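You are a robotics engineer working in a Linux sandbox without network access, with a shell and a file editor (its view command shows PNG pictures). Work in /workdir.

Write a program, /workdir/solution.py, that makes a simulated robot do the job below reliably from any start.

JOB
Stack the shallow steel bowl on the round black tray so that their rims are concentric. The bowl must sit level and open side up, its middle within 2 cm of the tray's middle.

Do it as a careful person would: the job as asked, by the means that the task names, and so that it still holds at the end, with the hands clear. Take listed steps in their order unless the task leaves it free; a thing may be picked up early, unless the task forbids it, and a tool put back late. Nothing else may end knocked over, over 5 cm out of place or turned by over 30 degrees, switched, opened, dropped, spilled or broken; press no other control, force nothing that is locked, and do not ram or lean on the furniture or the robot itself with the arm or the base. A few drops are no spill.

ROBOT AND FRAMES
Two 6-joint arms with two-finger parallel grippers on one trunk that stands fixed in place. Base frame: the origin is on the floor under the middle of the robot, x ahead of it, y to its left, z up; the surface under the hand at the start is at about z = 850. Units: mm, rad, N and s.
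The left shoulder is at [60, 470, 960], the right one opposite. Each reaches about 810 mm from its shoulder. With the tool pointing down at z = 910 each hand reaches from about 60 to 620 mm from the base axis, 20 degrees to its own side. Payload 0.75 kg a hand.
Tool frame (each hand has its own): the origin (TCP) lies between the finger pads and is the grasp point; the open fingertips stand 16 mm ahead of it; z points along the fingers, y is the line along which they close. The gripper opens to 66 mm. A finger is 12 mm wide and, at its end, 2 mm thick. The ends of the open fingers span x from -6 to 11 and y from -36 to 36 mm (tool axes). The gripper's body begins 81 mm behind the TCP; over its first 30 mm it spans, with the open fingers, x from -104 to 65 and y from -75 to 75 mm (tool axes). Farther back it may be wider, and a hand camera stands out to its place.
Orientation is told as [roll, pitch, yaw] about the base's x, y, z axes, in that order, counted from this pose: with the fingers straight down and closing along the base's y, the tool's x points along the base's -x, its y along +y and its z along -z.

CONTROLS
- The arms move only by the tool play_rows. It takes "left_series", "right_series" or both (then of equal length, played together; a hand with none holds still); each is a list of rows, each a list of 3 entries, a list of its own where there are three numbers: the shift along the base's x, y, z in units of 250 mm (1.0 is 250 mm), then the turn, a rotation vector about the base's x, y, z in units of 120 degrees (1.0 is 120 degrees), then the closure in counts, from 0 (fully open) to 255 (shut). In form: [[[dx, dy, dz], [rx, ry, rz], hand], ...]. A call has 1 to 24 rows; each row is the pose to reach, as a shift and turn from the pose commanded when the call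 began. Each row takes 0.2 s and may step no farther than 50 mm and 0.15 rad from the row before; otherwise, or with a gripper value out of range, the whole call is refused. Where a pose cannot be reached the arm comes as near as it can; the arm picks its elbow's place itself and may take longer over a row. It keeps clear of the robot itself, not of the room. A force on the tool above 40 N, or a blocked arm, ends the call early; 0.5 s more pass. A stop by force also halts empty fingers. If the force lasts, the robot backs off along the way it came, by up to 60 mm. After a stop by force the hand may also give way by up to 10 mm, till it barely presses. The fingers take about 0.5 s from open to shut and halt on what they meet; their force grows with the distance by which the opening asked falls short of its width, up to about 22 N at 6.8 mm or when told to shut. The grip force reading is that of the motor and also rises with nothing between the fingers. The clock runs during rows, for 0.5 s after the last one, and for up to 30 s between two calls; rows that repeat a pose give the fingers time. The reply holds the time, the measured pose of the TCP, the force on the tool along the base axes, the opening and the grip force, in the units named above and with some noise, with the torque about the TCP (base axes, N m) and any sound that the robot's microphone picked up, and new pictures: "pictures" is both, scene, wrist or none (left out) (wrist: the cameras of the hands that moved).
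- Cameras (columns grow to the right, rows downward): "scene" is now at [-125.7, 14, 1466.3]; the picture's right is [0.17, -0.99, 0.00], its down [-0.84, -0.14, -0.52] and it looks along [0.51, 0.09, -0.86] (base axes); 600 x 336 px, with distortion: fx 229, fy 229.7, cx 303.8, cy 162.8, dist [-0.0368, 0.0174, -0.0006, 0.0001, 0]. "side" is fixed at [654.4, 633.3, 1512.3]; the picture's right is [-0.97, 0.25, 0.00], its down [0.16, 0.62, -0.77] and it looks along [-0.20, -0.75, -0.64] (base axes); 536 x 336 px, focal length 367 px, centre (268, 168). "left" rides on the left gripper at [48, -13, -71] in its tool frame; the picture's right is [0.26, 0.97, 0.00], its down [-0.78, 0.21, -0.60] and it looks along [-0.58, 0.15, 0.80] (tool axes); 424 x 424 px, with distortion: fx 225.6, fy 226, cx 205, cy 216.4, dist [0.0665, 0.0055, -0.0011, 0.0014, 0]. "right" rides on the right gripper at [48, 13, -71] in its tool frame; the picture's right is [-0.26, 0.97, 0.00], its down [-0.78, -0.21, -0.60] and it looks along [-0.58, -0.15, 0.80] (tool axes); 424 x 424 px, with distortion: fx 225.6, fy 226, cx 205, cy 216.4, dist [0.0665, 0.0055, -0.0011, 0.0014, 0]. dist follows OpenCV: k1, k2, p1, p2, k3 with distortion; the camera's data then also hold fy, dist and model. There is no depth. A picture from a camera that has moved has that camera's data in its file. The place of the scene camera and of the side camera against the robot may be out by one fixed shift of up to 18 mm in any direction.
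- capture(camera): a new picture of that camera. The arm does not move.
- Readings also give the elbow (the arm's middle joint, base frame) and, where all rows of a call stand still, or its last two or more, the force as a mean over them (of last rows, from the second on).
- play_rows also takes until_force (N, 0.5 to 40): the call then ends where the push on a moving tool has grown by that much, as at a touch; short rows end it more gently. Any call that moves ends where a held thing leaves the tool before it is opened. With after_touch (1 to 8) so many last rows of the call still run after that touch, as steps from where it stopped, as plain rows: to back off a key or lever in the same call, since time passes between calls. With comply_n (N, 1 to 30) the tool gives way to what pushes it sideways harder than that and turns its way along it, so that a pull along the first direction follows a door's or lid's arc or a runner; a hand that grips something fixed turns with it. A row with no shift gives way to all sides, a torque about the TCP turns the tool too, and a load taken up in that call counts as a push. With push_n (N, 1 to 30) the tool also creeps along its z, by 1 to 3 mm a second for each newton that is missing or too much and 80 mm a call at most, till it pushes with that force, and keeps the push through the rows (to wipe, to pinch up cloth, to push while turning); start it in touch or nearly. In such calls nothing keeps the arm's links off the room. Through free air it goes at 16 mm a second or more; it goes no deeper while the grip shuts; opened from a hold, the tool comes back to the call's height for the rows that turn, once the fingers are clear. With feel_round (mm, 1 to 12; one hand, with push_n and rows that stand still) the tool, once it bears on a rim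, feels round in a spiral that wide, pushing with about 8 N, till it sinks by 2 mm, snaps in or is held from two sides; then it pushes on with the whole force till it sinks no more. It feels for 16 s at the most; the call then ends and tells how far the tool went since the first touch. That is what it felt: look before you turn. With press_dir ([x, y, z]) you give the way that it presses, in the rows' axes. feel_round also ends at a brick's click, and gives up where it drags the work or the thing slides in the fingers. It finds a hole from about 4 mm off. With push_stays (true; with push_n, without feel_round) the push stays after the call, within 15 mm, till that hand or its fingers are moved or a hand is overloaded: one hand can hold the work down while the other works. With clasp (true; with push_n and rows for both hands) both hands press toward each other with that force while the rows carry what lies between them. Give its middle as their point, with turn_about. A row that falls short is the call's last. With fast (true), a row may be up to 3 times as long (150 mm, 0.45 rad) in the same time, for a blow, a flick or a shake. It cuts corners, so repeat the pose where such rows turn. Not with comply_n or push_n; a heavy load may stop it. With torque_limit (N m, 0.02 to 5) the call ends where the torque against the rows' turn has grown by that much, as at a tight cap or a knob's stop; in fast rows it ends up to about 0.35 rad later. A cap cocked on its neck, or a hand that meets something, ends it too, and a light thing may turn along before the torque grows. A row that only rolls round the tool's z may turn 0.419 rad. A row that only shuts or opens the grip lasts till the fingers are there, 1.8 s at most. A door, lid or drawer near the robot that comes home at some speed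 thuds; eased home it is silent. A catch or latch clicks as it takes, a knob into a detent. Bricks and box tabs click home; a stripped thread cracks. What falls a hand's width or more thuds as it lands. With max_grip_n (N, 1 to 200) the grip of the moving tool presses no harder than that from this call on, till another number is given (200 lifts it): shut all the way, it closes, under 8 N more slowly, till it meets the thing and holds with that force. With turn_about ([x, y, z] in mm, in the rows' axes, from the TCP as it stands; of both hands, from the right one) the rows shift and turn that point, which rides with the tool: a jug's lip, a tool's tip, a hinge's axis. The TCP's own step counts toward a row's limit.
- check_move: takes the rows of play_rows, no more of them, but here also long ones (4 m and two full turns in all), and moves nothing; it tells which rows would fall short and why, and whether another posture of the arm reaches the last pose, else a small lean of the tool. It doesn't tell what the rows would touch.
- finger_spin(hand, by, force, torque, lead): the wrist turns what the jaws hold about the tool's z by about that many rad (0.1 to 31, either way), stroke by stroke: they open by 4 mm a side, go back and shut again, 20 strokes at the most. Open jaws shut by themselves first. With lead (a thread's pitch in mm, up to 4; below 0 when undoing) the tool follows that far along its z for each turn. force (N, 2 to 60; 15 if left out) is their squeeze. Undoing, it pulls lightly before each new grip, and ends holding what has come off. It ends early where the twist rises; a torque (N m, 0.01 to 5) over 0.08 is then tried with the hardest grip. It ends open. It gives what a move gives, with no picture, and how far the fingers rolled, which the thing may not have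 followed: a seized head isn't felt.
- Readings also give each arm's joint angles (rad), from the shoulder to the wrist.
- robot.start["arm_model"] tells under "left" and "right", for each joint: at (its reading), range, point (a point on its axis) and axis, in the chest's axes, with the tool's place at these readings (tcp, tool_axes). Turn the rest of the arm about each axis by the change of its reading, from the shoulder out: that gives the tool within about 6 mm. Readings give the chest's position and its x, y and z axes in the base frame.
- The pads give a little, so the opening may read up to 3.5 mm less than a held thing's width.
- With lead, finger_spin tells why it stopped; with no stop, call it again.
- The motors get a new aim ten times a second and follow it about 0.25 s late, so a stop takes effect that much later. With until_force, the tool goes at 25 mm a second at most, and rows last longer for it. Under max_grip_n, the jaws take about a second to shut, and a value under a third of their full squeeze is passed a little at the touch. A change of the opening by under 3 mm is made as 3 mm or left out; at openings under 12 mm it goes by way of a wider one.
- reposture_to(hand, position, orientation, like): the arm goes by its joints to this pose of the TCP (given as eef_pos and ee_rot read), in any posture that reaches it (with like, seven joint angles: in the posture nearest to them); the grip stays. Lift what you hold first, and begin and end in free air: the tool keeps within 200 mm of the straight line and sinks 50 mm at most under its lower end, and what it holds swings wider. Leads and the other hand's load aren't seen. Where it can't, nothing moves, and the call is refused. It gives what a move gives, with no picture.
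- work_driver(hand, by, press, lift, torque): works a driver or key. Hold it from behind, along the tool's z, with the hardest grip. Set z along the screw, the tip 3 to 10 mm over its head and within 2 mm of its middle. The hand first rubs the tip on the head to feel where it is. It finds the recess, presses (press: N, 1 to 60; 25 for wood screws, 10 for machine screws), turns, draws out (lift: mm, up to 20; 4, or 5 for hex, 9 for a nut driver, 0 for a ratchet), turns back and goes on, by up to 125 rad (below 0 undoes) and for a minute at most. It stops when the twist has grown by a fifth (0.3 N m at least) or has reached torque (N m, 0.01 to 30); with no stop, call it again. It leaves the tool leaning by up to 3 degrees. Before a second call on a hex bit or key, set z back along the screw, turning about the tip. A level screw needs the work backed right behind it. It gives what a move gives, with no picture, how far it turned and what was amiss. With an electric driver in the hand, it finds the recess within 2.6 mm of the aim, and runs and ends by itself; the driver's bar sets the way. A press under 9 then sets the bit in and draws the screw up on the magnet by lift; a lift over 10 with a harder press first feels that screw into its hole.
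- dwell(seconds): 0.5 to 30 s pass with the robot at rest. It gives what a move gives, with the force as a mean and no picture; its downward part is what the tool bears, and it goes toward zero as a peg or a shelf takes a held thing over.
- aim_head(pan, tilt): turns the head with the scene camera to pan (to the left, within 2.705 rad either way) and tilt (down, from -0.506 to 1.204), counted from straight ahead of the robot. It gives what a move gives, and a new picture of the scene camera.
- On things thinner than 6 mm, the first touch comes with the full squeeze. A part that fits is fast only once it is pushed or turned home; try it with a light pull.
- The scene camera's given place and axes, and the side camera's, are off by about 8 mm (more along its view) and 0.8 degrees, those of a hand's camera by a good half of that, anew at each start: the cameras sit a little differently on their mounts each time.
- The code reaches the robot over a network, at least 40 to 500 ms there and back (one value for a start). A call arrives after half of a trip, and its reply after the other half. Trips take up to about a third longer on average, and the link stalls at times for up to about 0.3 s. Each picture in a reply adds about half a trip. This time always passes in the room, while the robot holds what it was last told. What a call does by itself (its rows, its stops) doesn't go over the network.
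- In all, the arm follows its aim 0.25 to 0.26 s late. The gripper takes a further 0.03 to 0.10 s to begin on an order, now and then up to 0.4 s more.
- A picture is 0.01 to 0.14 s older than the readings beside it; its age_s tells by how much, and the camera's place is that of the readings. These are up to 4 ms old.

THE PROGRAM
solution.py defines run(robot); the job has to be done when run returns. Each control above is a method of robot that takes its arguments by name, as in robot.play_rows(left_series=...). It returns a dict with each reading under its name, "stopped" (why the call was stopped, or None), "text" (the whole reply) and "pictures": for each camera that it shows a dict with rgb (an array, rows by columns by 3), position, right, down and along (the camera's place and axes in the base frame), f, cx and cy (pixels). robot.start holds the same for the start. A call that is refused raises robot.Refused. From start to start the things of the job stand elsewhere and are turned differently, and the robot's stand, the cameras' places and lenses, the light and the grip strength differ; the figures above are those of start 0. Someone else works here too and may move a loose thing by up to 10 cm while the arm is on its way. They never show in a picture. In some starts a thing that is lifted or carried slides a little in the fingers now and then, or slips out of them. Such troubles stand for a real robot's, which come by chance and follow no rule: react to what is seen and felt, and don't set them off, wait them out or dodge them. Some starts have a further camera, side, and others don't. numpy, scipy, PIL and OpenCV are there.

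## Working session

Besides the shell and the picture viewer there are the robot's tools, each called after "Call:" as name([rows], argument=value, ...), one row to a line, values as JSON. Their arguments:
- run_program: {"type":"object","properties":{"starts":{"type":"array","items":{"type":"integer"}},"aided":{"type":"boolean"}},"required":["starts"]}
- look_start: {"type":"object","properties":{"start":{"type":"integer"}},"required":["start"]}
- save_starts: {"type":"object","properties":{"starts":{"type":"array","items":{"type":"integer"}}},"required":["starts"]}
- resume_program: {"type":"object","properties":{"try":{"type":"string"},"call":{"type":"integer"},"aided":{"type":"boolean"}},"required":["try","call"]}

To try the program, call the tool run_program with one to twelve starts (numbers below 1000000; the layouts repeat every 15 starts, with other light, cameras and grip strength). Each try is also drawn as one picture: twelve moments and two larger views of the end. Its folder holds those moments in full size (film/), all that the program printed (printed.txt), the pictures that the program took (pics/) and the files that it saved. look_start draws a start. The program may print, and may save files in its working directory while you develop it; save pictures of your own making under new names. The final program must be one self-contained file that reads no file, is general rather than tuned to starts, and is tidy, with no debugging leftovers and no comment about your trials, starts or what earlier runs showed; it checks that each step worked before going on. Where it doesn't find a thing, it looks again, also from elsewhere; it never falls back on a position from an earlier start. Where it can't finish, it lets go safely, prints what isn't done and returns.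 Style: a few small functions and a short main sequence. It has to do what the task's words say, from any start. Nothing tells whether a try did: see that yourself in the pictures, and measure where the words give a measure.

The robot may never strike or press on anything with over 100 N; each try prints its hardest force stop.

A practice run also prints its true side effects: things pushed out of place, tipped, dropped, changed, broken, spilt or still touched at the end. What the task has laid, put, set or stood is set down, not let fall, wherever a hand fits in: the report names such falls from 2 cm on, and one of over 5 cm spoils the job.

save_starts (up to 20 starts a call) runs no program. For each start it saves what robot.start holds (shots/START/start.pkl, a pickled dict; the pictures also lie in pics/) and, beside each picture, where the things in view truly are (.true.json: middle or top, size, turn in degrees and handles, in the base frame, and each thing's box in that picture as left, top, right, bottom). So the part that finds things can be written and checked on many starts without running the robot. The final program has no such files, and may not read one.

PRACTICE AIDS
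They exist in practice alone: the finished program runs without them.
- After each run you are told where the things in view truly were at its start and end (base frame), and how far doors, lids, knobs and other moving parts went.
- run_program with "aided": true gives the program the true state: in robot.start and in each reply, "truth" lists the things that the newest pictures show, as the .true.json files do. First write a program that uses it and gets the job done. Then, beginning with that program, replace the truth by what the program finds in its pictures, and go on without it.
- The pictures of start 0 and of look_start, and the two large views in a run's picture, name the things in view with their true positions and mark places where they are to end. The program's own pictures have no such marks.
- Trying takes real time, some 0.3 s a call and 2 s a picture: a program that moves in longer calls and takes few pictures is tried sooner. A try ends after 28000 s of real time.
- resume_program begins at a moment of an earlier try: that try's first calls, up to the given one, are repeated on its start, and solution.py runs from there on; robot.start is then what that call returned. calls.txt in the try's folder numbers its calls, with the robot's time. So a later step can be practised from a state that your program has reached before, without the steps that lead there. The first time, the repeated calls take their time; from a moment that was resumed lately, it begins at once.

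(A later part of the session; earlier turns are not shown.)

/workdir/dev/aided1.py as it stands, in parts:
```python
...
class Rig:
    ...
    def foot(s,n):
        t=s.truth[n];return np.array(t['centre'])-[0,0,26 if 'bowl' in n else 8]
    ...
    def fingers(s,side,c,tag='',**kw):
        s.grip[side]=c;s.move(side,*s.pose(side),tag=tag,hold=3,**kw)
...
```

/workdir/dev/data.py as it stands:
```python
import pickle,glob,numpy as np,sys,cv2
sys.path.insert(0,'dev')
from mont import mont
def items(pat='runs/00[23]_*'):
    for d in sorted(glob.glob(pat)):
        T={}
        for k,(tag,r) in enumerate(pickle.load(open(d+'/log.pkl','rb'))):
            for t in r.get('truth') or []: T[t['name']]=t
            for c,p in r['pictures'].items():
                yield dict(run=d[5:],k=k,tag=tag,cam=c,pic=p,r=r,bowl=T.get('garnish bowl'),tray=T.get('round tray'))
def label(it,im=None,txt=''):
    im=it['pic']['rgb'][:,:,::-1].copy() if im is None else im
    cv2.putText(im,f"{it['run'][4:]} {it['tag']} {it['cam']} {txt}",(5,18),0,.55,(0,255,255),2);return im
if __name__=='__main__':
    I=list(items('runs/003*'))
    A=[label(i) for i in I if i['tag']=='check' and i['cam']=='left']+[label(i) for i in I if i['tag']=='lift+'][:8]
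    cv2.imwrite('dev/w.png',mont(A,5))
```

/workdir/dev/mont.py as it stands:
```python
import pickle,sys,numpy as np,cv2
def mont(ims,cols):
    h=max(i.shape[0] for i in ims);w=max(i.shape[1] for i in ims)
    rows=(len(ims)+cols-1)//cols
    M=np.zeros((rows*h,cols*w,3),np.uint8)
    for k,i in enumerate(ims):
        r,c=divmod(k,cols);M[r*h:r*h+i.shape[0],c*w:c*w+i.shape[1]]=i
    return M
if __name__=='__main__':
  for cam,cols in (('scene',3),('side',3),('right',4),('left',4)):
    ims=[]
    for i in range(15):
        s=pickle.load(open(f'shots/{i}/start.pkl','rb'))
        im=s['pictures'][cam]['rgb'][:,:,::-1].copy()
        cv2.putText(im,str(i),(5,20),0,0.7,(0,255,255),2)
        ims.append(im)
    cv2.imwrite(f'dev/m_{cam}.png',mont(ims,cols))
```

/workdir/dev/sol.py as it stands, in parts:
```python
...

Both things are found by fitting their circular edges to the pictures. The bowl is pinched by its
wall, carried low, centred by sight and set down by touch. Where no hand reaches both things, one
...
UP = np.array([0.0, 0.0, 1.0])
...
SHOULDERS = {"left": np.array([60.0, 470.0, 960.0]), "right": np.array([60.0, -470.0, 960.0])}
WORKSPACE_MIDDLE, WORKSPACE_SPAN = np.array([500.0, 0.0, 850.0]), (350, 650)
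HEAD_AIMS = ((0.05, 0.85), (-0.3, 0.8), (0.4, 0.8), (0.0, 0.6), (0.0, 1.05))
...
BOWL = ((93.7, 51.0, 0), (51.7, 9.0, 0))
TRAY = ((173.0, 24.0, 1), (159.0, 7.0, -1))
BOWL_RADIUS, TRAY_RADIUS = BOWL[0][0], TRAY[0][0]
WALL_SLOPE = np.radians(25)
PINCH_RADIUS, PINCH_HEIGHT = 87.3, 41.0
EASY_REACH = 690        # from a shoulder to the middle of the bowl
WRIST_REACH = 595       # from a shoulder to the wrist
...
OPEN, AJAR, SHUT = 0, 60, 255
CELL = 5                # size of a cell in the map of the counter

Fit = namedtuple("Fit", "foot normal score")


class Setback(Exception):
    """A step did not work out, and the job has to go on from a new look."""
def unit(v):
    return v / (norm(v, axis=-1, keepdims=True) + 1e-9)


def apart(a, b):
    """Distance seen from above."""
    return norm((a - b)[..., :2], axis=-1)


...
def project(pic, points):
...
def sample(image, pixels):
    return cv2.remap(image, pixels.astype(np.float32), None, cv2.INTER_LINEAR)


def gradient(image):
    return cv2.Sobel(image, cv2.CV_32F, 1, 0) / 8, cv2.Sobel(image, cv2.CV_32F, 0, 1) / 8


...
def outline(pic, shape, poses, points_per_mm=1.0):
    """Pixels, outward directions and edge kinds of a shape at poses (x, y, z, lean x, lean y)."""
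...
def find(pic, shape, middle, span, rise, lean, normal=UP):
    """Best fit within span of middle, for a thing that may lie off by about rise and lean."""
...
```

```bash
cd /workdir; python - <<'E'
s=open('dev/sol.py').read()
s=s.replace('''CELL = 5                # size of a cell in the map of the counter
''','''CELL = 5                # size of a cell in the map of the counter, which begins at MAP_CORNER
MAP_CORNER, MAP_CELLS = np.array([0.0, -800.0]), (200, 320)
''')
s=s.replace('''Fit = namedtuple("Fit", "foot normal score")
''','''Fit = namedtuple("Fit", "foot normal score")
Scene = namedtuple("Scene", "tray bowl cells to_edge to_clutter")
''')
s+='''

# ---------------------------------------------------------------- surveying and planning

def map_counter(pic, tray, bowl):
    """The scene, with each map cell's distance to the counter's edge and to other things."""
    rows, columns = np.indices(MAP_CELLS) * CELL + MAP_CORNER[:, None, None]
    cells = np.dstack([rows, columns, np.full(MAP_CELLS, tray.foot[2])])
    light = cv2.GaussianBlur(np.log(pic["rgb"].astype(np.float32) + 50), (0, 0), 1.0)
    smooth = np.hypot(*gradient(light)).max(2) < 0.035
    light = light.mean(2)
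    known = np.zeros(light.shape, np.uint8)
    for shape, fit in ((TRAY, tray), (BOWL, bowl)):
        pixels = outline(pic, shape, np.r_[fit.foot, 0, 0][None])[0]
        cv2.fillConvexPoly(known, cv2.convexHull(pixels.astype(np.int32)), 1)
    known, beside = (cv2.dilate(known, np.ones((size, size))) > 0 for size in (15, 31))
    plain = smooth & (light > np.median(light[beside & ~known]) - 0.4) | known
    plain = sample(plain.astype(np.uint8), project(pic, cells))
    labels = cv2.connectedComponents(plain, connectivity=4)[1]
    bare = (labels == read_map(labels, bowl.foot)).astype(np.uint8)
    counter = cv2.fillConvexPoly(np.zeros_like(bare), cv2.convexHull(cv2.findNonZero(bare)), 1)
    to_edge = cv2.distanceTransform(counter, cv2.DIST_L2, 5) * CELL
    to_clutter = cv2.distanceTransform(bare | (to_edge < 40), cv2.DIST_L2, 5) * CELL
    return Scene(tray, bowl, cells, to_edge, to_clutter)


def read_map(grid, points):
    index = ((points[..., :2] - MAP_CORNER) / CELL).astype(int).clip(0, np.array(MAP_CELLS) - 1)
    return grid[index[..., 0], index[..., 1]]


def survey(robot, first_aim):
    """Find tray and bowl with the head's camera, trying other aims till both are seen."""
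    for pan, tilt in HEAD_AIMS[first_aim:] + HEAD_AIMS[:first_aim]:
        pic = robot.aim_head(pan=pan, tilt=tilt)["pictures"]["scene"]
        tray = find(pic, TRAY, WORKSPACE_MIDDLE, WORKSPACE_SPAN, 16, 0.01)
        bowl = find(pic, BOWL, np.r_[WORKSPACE_MIDDLE[:2], tray.foot[2] + 2], WORKSPACE_SPAN, 4, 0.01)
        if bowl.score < 0.28:  # it may lie aslant on the tray's rim
            bowl = find(pic, BOWL, tray.foot + 12 * UP, 260, 8, 0.22)
        if tray.score > 0.25 and bowl.score > 0.28:
            return map_counter(pic, tray, bowl)
    raise Setback("the bowl or the tray is not to be seen")


def choose_side(scene):
    """The hand that moves the bowl next, and whether it can take it all the way to the tray."""
    to_bowl, to_tray = ({side: apart(fit.foot, shoulder) for side, shoulder in SHOULDERS.items()}
                        for fit in (scene.bowl, scene.tray))
    side = min(SHOULDERS, key=lambda side: max(to_bowl[side], to_tray[side]))
    relayed = max(min(to_bowl.values()), min(to_tray.values()), EASY_REACH)
    if max(to_bowl[side], to_tray[side]) < relayed + 25:
        return side, True
    return min(to_bowl, key=to_bowl.get), False


def relay_spot(scene, tray):
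    """A bare place on the counter that both hands reach."""
    room = np.minimum.reduce([scene.to_edge + 30, scene.to_clutter,
                              apart(scene.cells, tray.foot) - TRAY_RADIUS])
    reach = np.maximum(*(apart(scene.cells, shoulder) for shoulder in SHOULDERS.values()))
    cost = (0.3 * reach + (reach - EASY_REACH).clip(0)
            + 0.5 * (150 - room).clip(0) + 3 * (BOWL_RADIUS + 15 - room).clip(0))
    return scene.cells[np.unravel_index(cost.argmin(), MAP_CELLS)]


def heading_to(side, point):
    x, y, _ = point - SHOULDERS[side]
    return np.arctan2(y, x)


def pinch_pose(foot, heading, roll, normal=UP):
    """Tool pose on the wall of a bowl whose middle lies along heading from the fingers.

    roll, 1 or -1, tells which way round the hand is.
    """
    inward = unit(np.cross([-np.sin(heading), np.cos(heading), 0], normal))
    z = inward * np.sin(WALL_SLOPE) - normal * np.cos(WALL_SLOPE)
    y = roll * (inward * np.cos(WALL_SLOPE) + normal * np.sin(WALL_SLOPE))
    position = foot - PINCH_RADIUS * inward + PINCH_HEIGHT * normal
    return position, Rotation.from_matrix(np.c_[np.cross(y, z), y, z])


def choose_pinch(scene, side):
    """Heading and roll that are in reach and keep the hand off the tray's rim and other things."""
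    straight = heading_to(side, scene.bowl.foot)
    body = [(x, y, -95) for x in np.linspace(-104, 72, 9) for y in np.linspace(-75, 75, 7)]

    def cost(choice):
        heading, roll = choice
        position, turn = pinch_pose(scene.bowl.foot, heading, roll)
        wrist, outer_tip = position + turn.apply([(0, 0, -200), (0, -26 * roll, 16)])
        body_room = read_map(scene.to_clutter, position + turn.apply(body))
        tip_room = abs(apart(outer_tip, scene.tray.foot) - TRAY_RADIUS + 5)
        camera_inward = roll * SHOULDERS[side][1] > 0
        return (20 * abs(heading - straight) + 2 * camera_inward + 2 * (50 - body_room).clip(0).mean()
                + 2 * max(0, 25 - tip_room) + 5 * max(0, norm(wrist - SHOULDERS[side]) - WRIST_REACH))

    headings = np.clip(straight + np.linspace(-0.9, 0.9, 13), -1.45, 1.45)
    return min(product(headings, (1, -1)), key=cost)
'''
open('dev/sol.py','w').write(s)
E
cat > dev/t_map.py <<'E'
import sys;sys.path.insert(0,'dev')
from sol import *
from data import *
np.set_printoptions(precision=0,suppress=True,linewidth=170)
class R:
    def __init__(s,p): s.p=p
    def aim_head(s,**k): return {'pictures':{'scene':s.p}}
def drawmap(pic,sc,txt=''):
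    top=sample(pic['rgb'],project(pic,sc.cells))[:,:,::-1].copy()
    top[sc.to_edge==0]//=3;top[sc.to_clutter==0,2]=255
    top=cv2.resize(top,None,fx=1.8,fy=1.8)
    P=lambda p:tuple(int(v) for v in ((p[:2]-MAP_CORNER)/CELL*1.8)[::-1])
    side,direct=choose_side(sc);h,roll=choose_pinch(sc,side)
    p,T=pinch_pose(sc.bowl.foot,h,roll)
    cv2.polylines(top,[np.array([P(p+T.apply(q)) for q in[(-104,-75,-95),(72,-75,-95),(72,75,-95),(-104,75,-95)]])],True,(0,255,0))
    spot=relay_spot(sc,sc.tray)
    if not direct: cv2.circle(top,P(spot),int(94/CELL*1.8),(255,0,0))
    print(txt,side,direct,np.degrees(h-heading_to(side,sc.bowl.foot)).round(),roll,spot,[apart(spot,s).round() for s in SHOULDERS.values()])
    top=top[::-1,::-1].copy();cv2.putText(top,txt,(5,18),0,.55,(0,255,255),2);return top
if __name__=='__main__':
  seen=set();ims=[]
  for it in items('runs/003*'):
    if it['cam']=='scene' and it['tag']=='survey' and it['run'] not in seen:
        seen.add(it['run']);ims.append(drawmap(it['pic'],survey(R(it['pic']),0),it['run']))
  cv2.imwrite('dev/w.png',mont(ims,3))
E
python dev/t_map.py
```

```text
003_start0 right False -0.0 1 [285. -20. 848.] [np.float64(539.0), np.float64(503.0)]
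003_start1 right False -0.0 1 [325. -15. 836.] [np.float64(553.0), np.float64(527.0)]
003_start10 right False -0.0 -1 [370.   0. 838.] [np.float64(563.0), np.float64(563.0)]
003_start11 right False -0.0 -1 [335.  -5. 851.] [np.float64(549.0), np.float64(540.0)]
003_start14 left True 0.0 -1 [340. -95. 847.] [np.float64(631.0), np.float64(468.0)]
003_start2 left True -9.0 -1 [445.   0. 840.] [np.float64(608.0), np.float64(608.0)]
003_start4 left True -20.0 -1 [385.  -5. 857.] [np.float64(576.0), np.float64(567.0)]
003_start5 left True -26.0 -1 [450.  -5. 845.] [np.float64(615.0), np.float64(607.0)]
003_start6 right False -0.0 -1 [470. -60. 844.] [np.float64(670.0), np.float64(580.0)]
003_start7 right False -0.0 1 [315.  -5. 823.] [np.float64(539.0), np.float64(530.0)]
003_start8 right False -0.0 -1 [330. -30. 844.] [np.float64(568.0), np.float64(516.0)]
003_start9 right False -0.0 1 [330. -85. 877.] [np.float64(617.0), np.float64(470.0)]
```

View /workdir/dev/w.png

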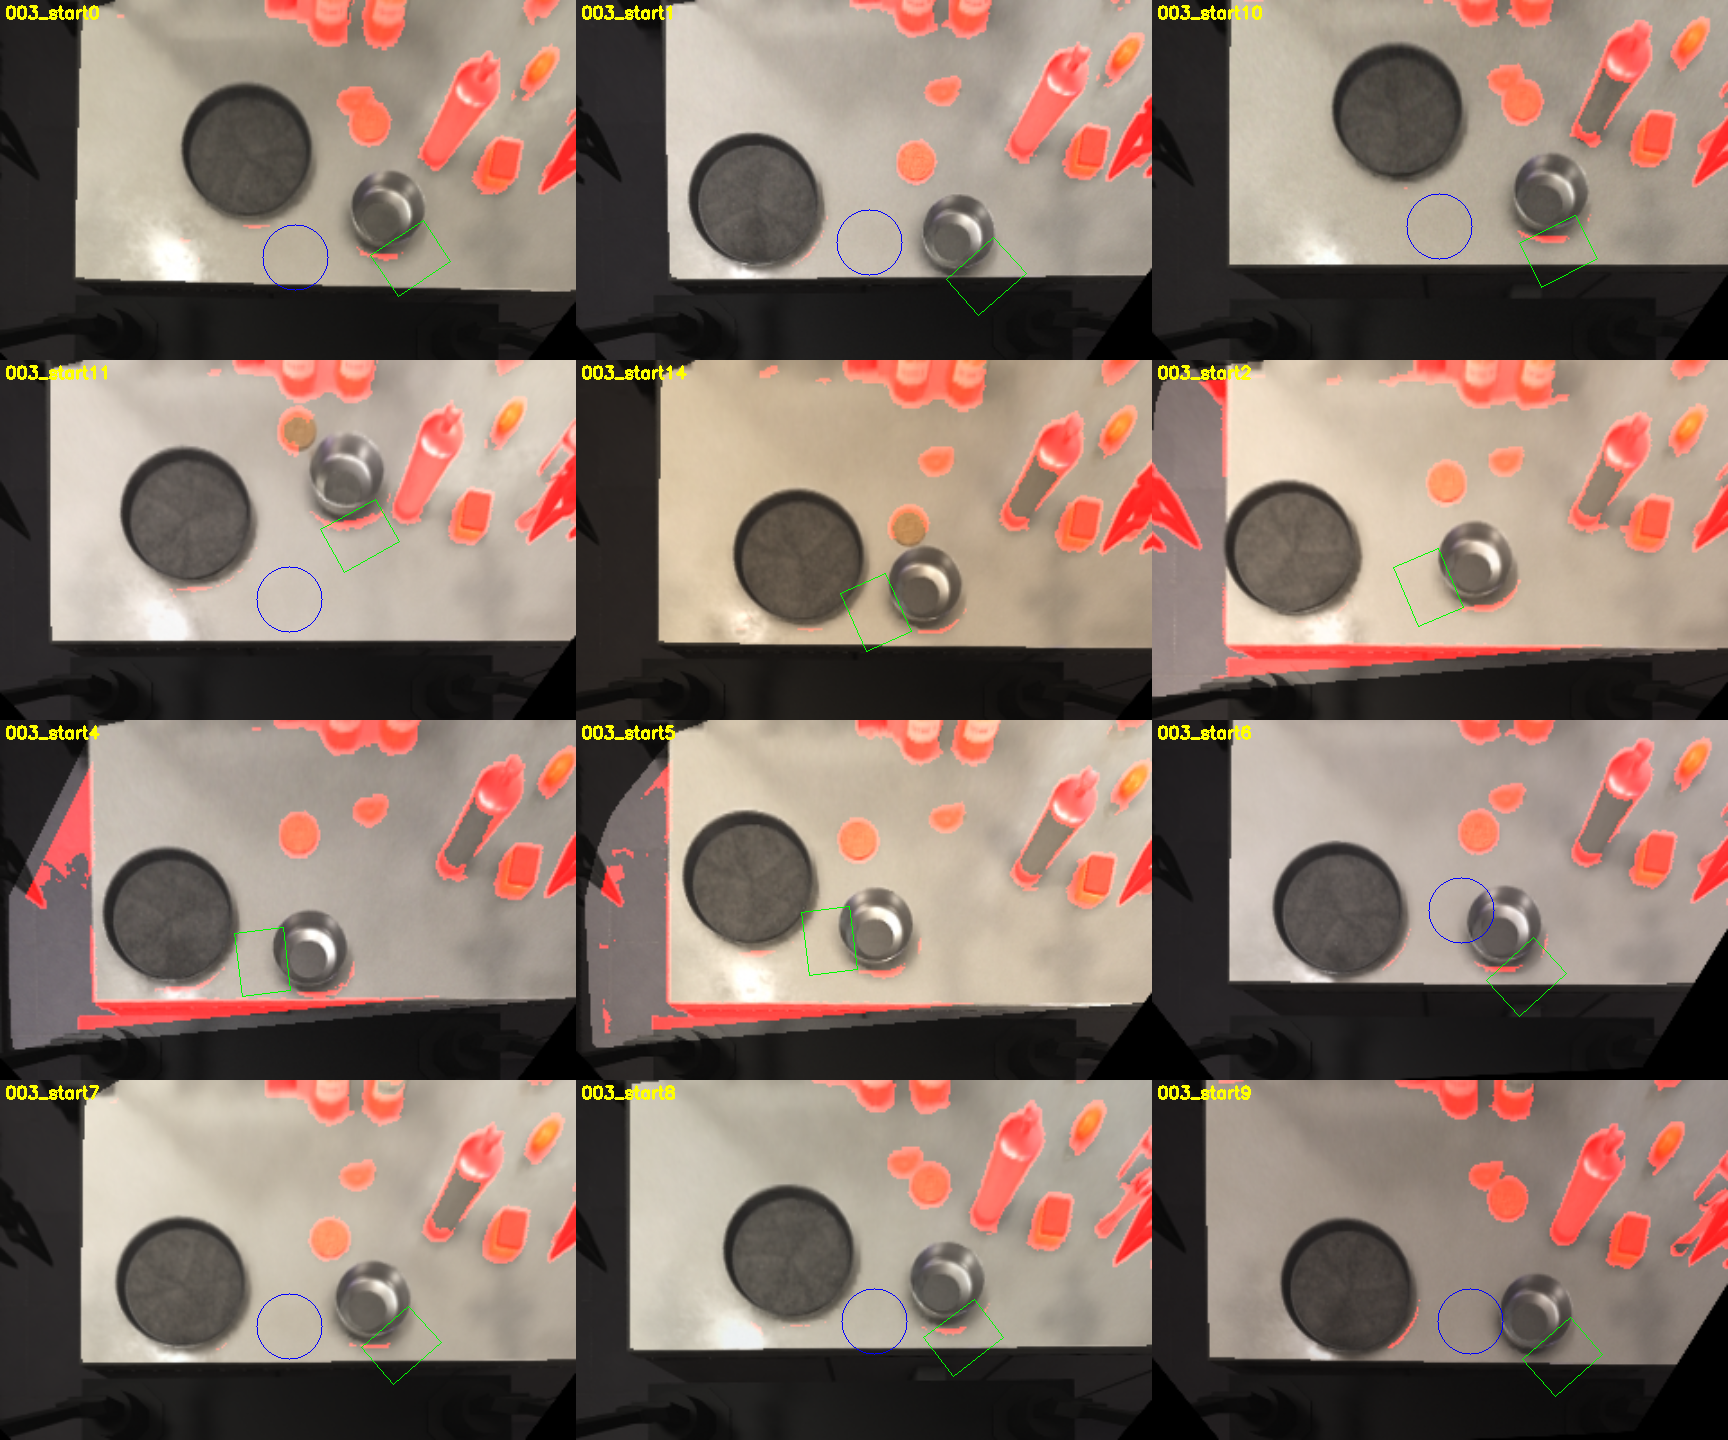

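```bash
cd /workdir; python - <<'E'
s=open('dev/sol.py').read()
a=s.index("def map_counter(");b=s.index("def read_map(")
s=s[:a]+'''def without_slivers(mask, width):
    disc = cv2.getStructuringElement(cv2.MORPH_ELLIPSE, (width // CELL,) * 2)
    return cv2.morphologyEx(mask.astype(np.uint8), cv2.MORPH_OPEN, disc)


def map_counter(pic, tray, bowl):
    """The scene, with each map cell's distance to the counter's edge and to other things."""
    xs, ys = np.indices(MAP_CELLS) * CELL + MAP_CORNER[:, None, None]
    cells = np.dstack([xs, ys, np.full(MAP_CELLS, tray.foot[2])])
    pixels = project(pic, cells)
    light = cv2.GaussianBlur(np.log(pic["rgb"].astype(np.float32) + 50), (0, 0), 1.0)
    smooth = np.float32(np.hypot(*gradient(light)).max(2) < 0.035)
    labels = cv2.connectedComponents(without_slivers(sample(smooth, pixels) > 0.5, 55))[1]
    bare = np.uint8(labels == np.bincount(labels[labels > 0], minlength=1).argmax())
    counter = cv2.fillConvexPoly(np.zeros_like(bare), cv2.convexHull(cv2.findNonZero(bare)), 1)
    to_edge = CELL * cv2.distanceTransform(counter, cv2.DIST_L2, 5)
    known = np.zeros(smooth.shape, np.uint8)
    for shape, fit in ((TRAY, tray), (BOWL, bowl)):
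        silhouette = outline(pic, shape, np.r_[fit.foot, 0, 0][None])[0].astype(np.int32)
        cv2.fillConvexPoly(known, cv2.convexHull(silhouette), 1)
    known = sample(cv2.dilate(known, np.ones((15, 15))), pixels)
    clutter = without_slivers((bare == 0) & (known == 0) & (to_edge > 30), 35)
    to_clutter = CELL * cv2.distanceTransform(1 - clutter, cv2.DIST_L2, 5).clip(0, 100)
    return Scene(tray, bowl, cells, to_edge, to_clutter)


'''+s[b:]
s=s.replace("scene.to_edge + 30,","scene.to_edge + 20,")
open('dev/sol.py','w').write(s)
E
python dev/t_map.py
```

```text
003_start0 right False -0.0 1 [295.   0. 848.] [np.float64(525.0), np.float64(525.0)]
003_start1 right False -0.0 1 [345. -10. 836.] [np.float64(558.0), np.float64(541.0)]
003_start10 right False -0.0 1 [375.   0. 838.] [np.float64(566.0), np.float64(566.0)]
003_start11 right False -9.0 -1 [345.   0. 851.] [np.float64(550.0), np.float64(550.0)]
003_start14 left True 43.0 1 [ 400. -130.  847.] [np.float64(690.0), np.float64(481.0)]
003_start2 left True 0.0 -1 [335.   0. 840.] [np.float64(545.0), np.float64(545.0)]
003_start4 left True 0.0 -1 [350.   0. 857.] [np.float64(552.0), np.float64(552.0)]
003_start5 left True -0.0 -1 [340.   0. 845.] [np.float64(547.0), np.float64(547.0)]
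003_start6 right False -0.0 1 [390. -40. 844.] [np.float64(607.0), np.float64(542.0)]
003_start7 right False -0.0 1 [330. -15. 823.] [np.float64(555.0), np.float64(529.0)]
003_start8 right False -0.0 1 [340. -35. 844.] [np.float64(577.0), np.float64(517.0)]
003_start9 right False -0.0 1 [330. -55. 877.] [np.float64(590.0), np.float64(495.0)]
```

View /workdir/dev/w.png

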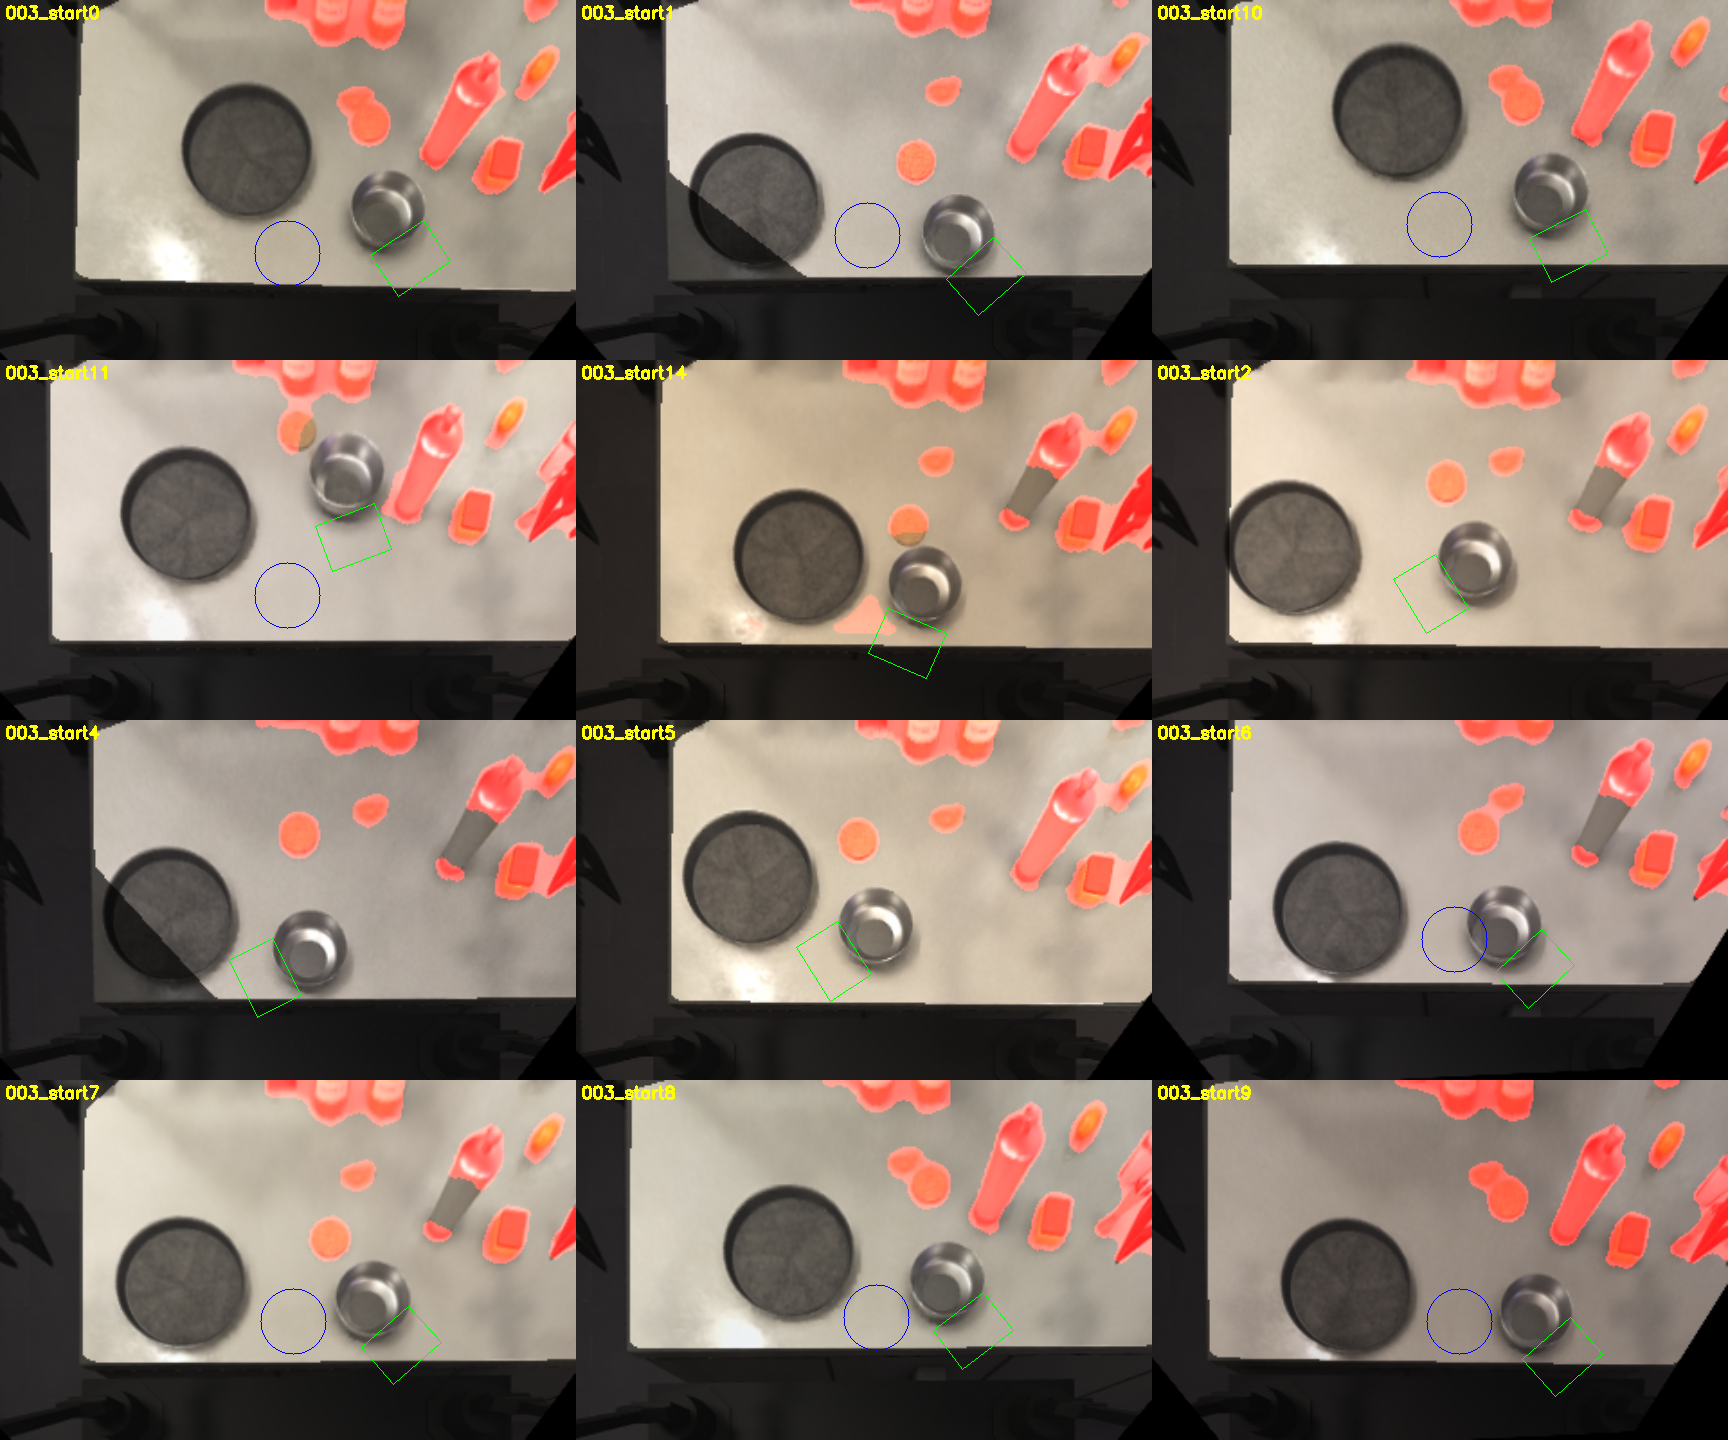

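```bash
cd /workdir; python - <<'E'
s=open('dev/sol.py').read()
a=s.index("def without_slivers(");b=s.index("def read_map(")
s=s[:a]+'''def map_counter(pic, tray, bowl):
    """The scene, with each map cell's distance to the counter's edge and to other things."""
    xs, ys = np.indices(MAP_CELLS) * CELL + MAP_CORNER[:, None, None]
    cells = np.dstack([xs, ys, np.full(MAP_CELLS, tray.foot[2])])
    light = cv2.GaussianBlur(np.log(pic["rgb"].astype(np.float32) + 50), (0, 0), 1.0)
    smooth = sample(np.uint8(np.hypot(*gradient(light)).max(2) < 0.04), project(pic, cells))
    labels = cv2.connectedComponents(smooth, connectivity=4)[1]
    bare = np.uint8(labels == np.bincount(labels[labels > 0]).argmax())
    counter = cv2.fillConvexPoly(np.zeros_like(bare), cv2.convexHull(cv2.findNonZero(bare)), 1)
    to_edge = CELL * cv2.distanceTransform(counter, cv2.DIST_L2, 5)
    harmless = (smooth > 0) | (to_edge < 40)
    for fit, (radius, height, _) in ((tray, TRAY[0]), (bowl, BOWL[0])):
        ray = fit.foot + height * UP - pic["position"]
        behind_rim = fit.foot - ray * height / ray[2]
        harmless |= (apart(cells, fit.foot) < radius + 40) | (apart(cells, behind_rim) < radius + 25)
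    to_clutter = CELL * cv2.distanceTransform(np.uint8(harmless), cv2.DIST_L2, 5).clip(0, 100)
    return Scene(tray, bowl, cells, to_edge, to_clutter)


'''+s[b:]
s=s.replace("scene.to_edge + 20,","scene.to_edge + 10,")
open('dev/sol.py','w').write(s)
E
python dev/t_map.py
```

```text
003_start0 right False -0.0 1 [305. -25. 848.] [np.float64(552.0), np.float64(508.0)]
003_start1 right False -0.0 1 [365. -25. 836.] [np.float64(581.0), np.float64(539.0)]
003_start10 right False -0.0 -1 [380.   0. 838.] [np.float64(569.0), np.float64(569.0)]
003_start11 right False -0.0 -1 [355.   0. 851.] [np.float64(555.0), np.float64(555.0)]
003_start14 left True 0.0 -1 [300. -75. 847.] [np.float64(596.0), np.float64(462.0)]
003_start2 left True 0.0 -1 [345.   0. 840.] [np.float64(550.0), np.float64(550.0)]
003_start4 left True 0.0 -1 [360.   0. 857.] [np.float64(558.0), np.float64(558.0)]
003_start5 left True -0.0 -1 [350.   0. 845.] [np.float64(552.0), np.float64(552.0)]
003_start6 right False -0.0 -1 [390. -35. 844.] [np.float64(603.0), np.float64(546.0)]
003_start7 right False -0.0 1 [350. -30. 823.] [np.float64(578.0), np.float64(527.0)]
003_start8 right False -0.0 -1 [350. -40. 844.] [np.float64(587.0), np.float64(519.0)]
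003_start9 right False -0.0 1 [350. -70. 877.] [np.float64(613.0), np.float64(494.0)]
```

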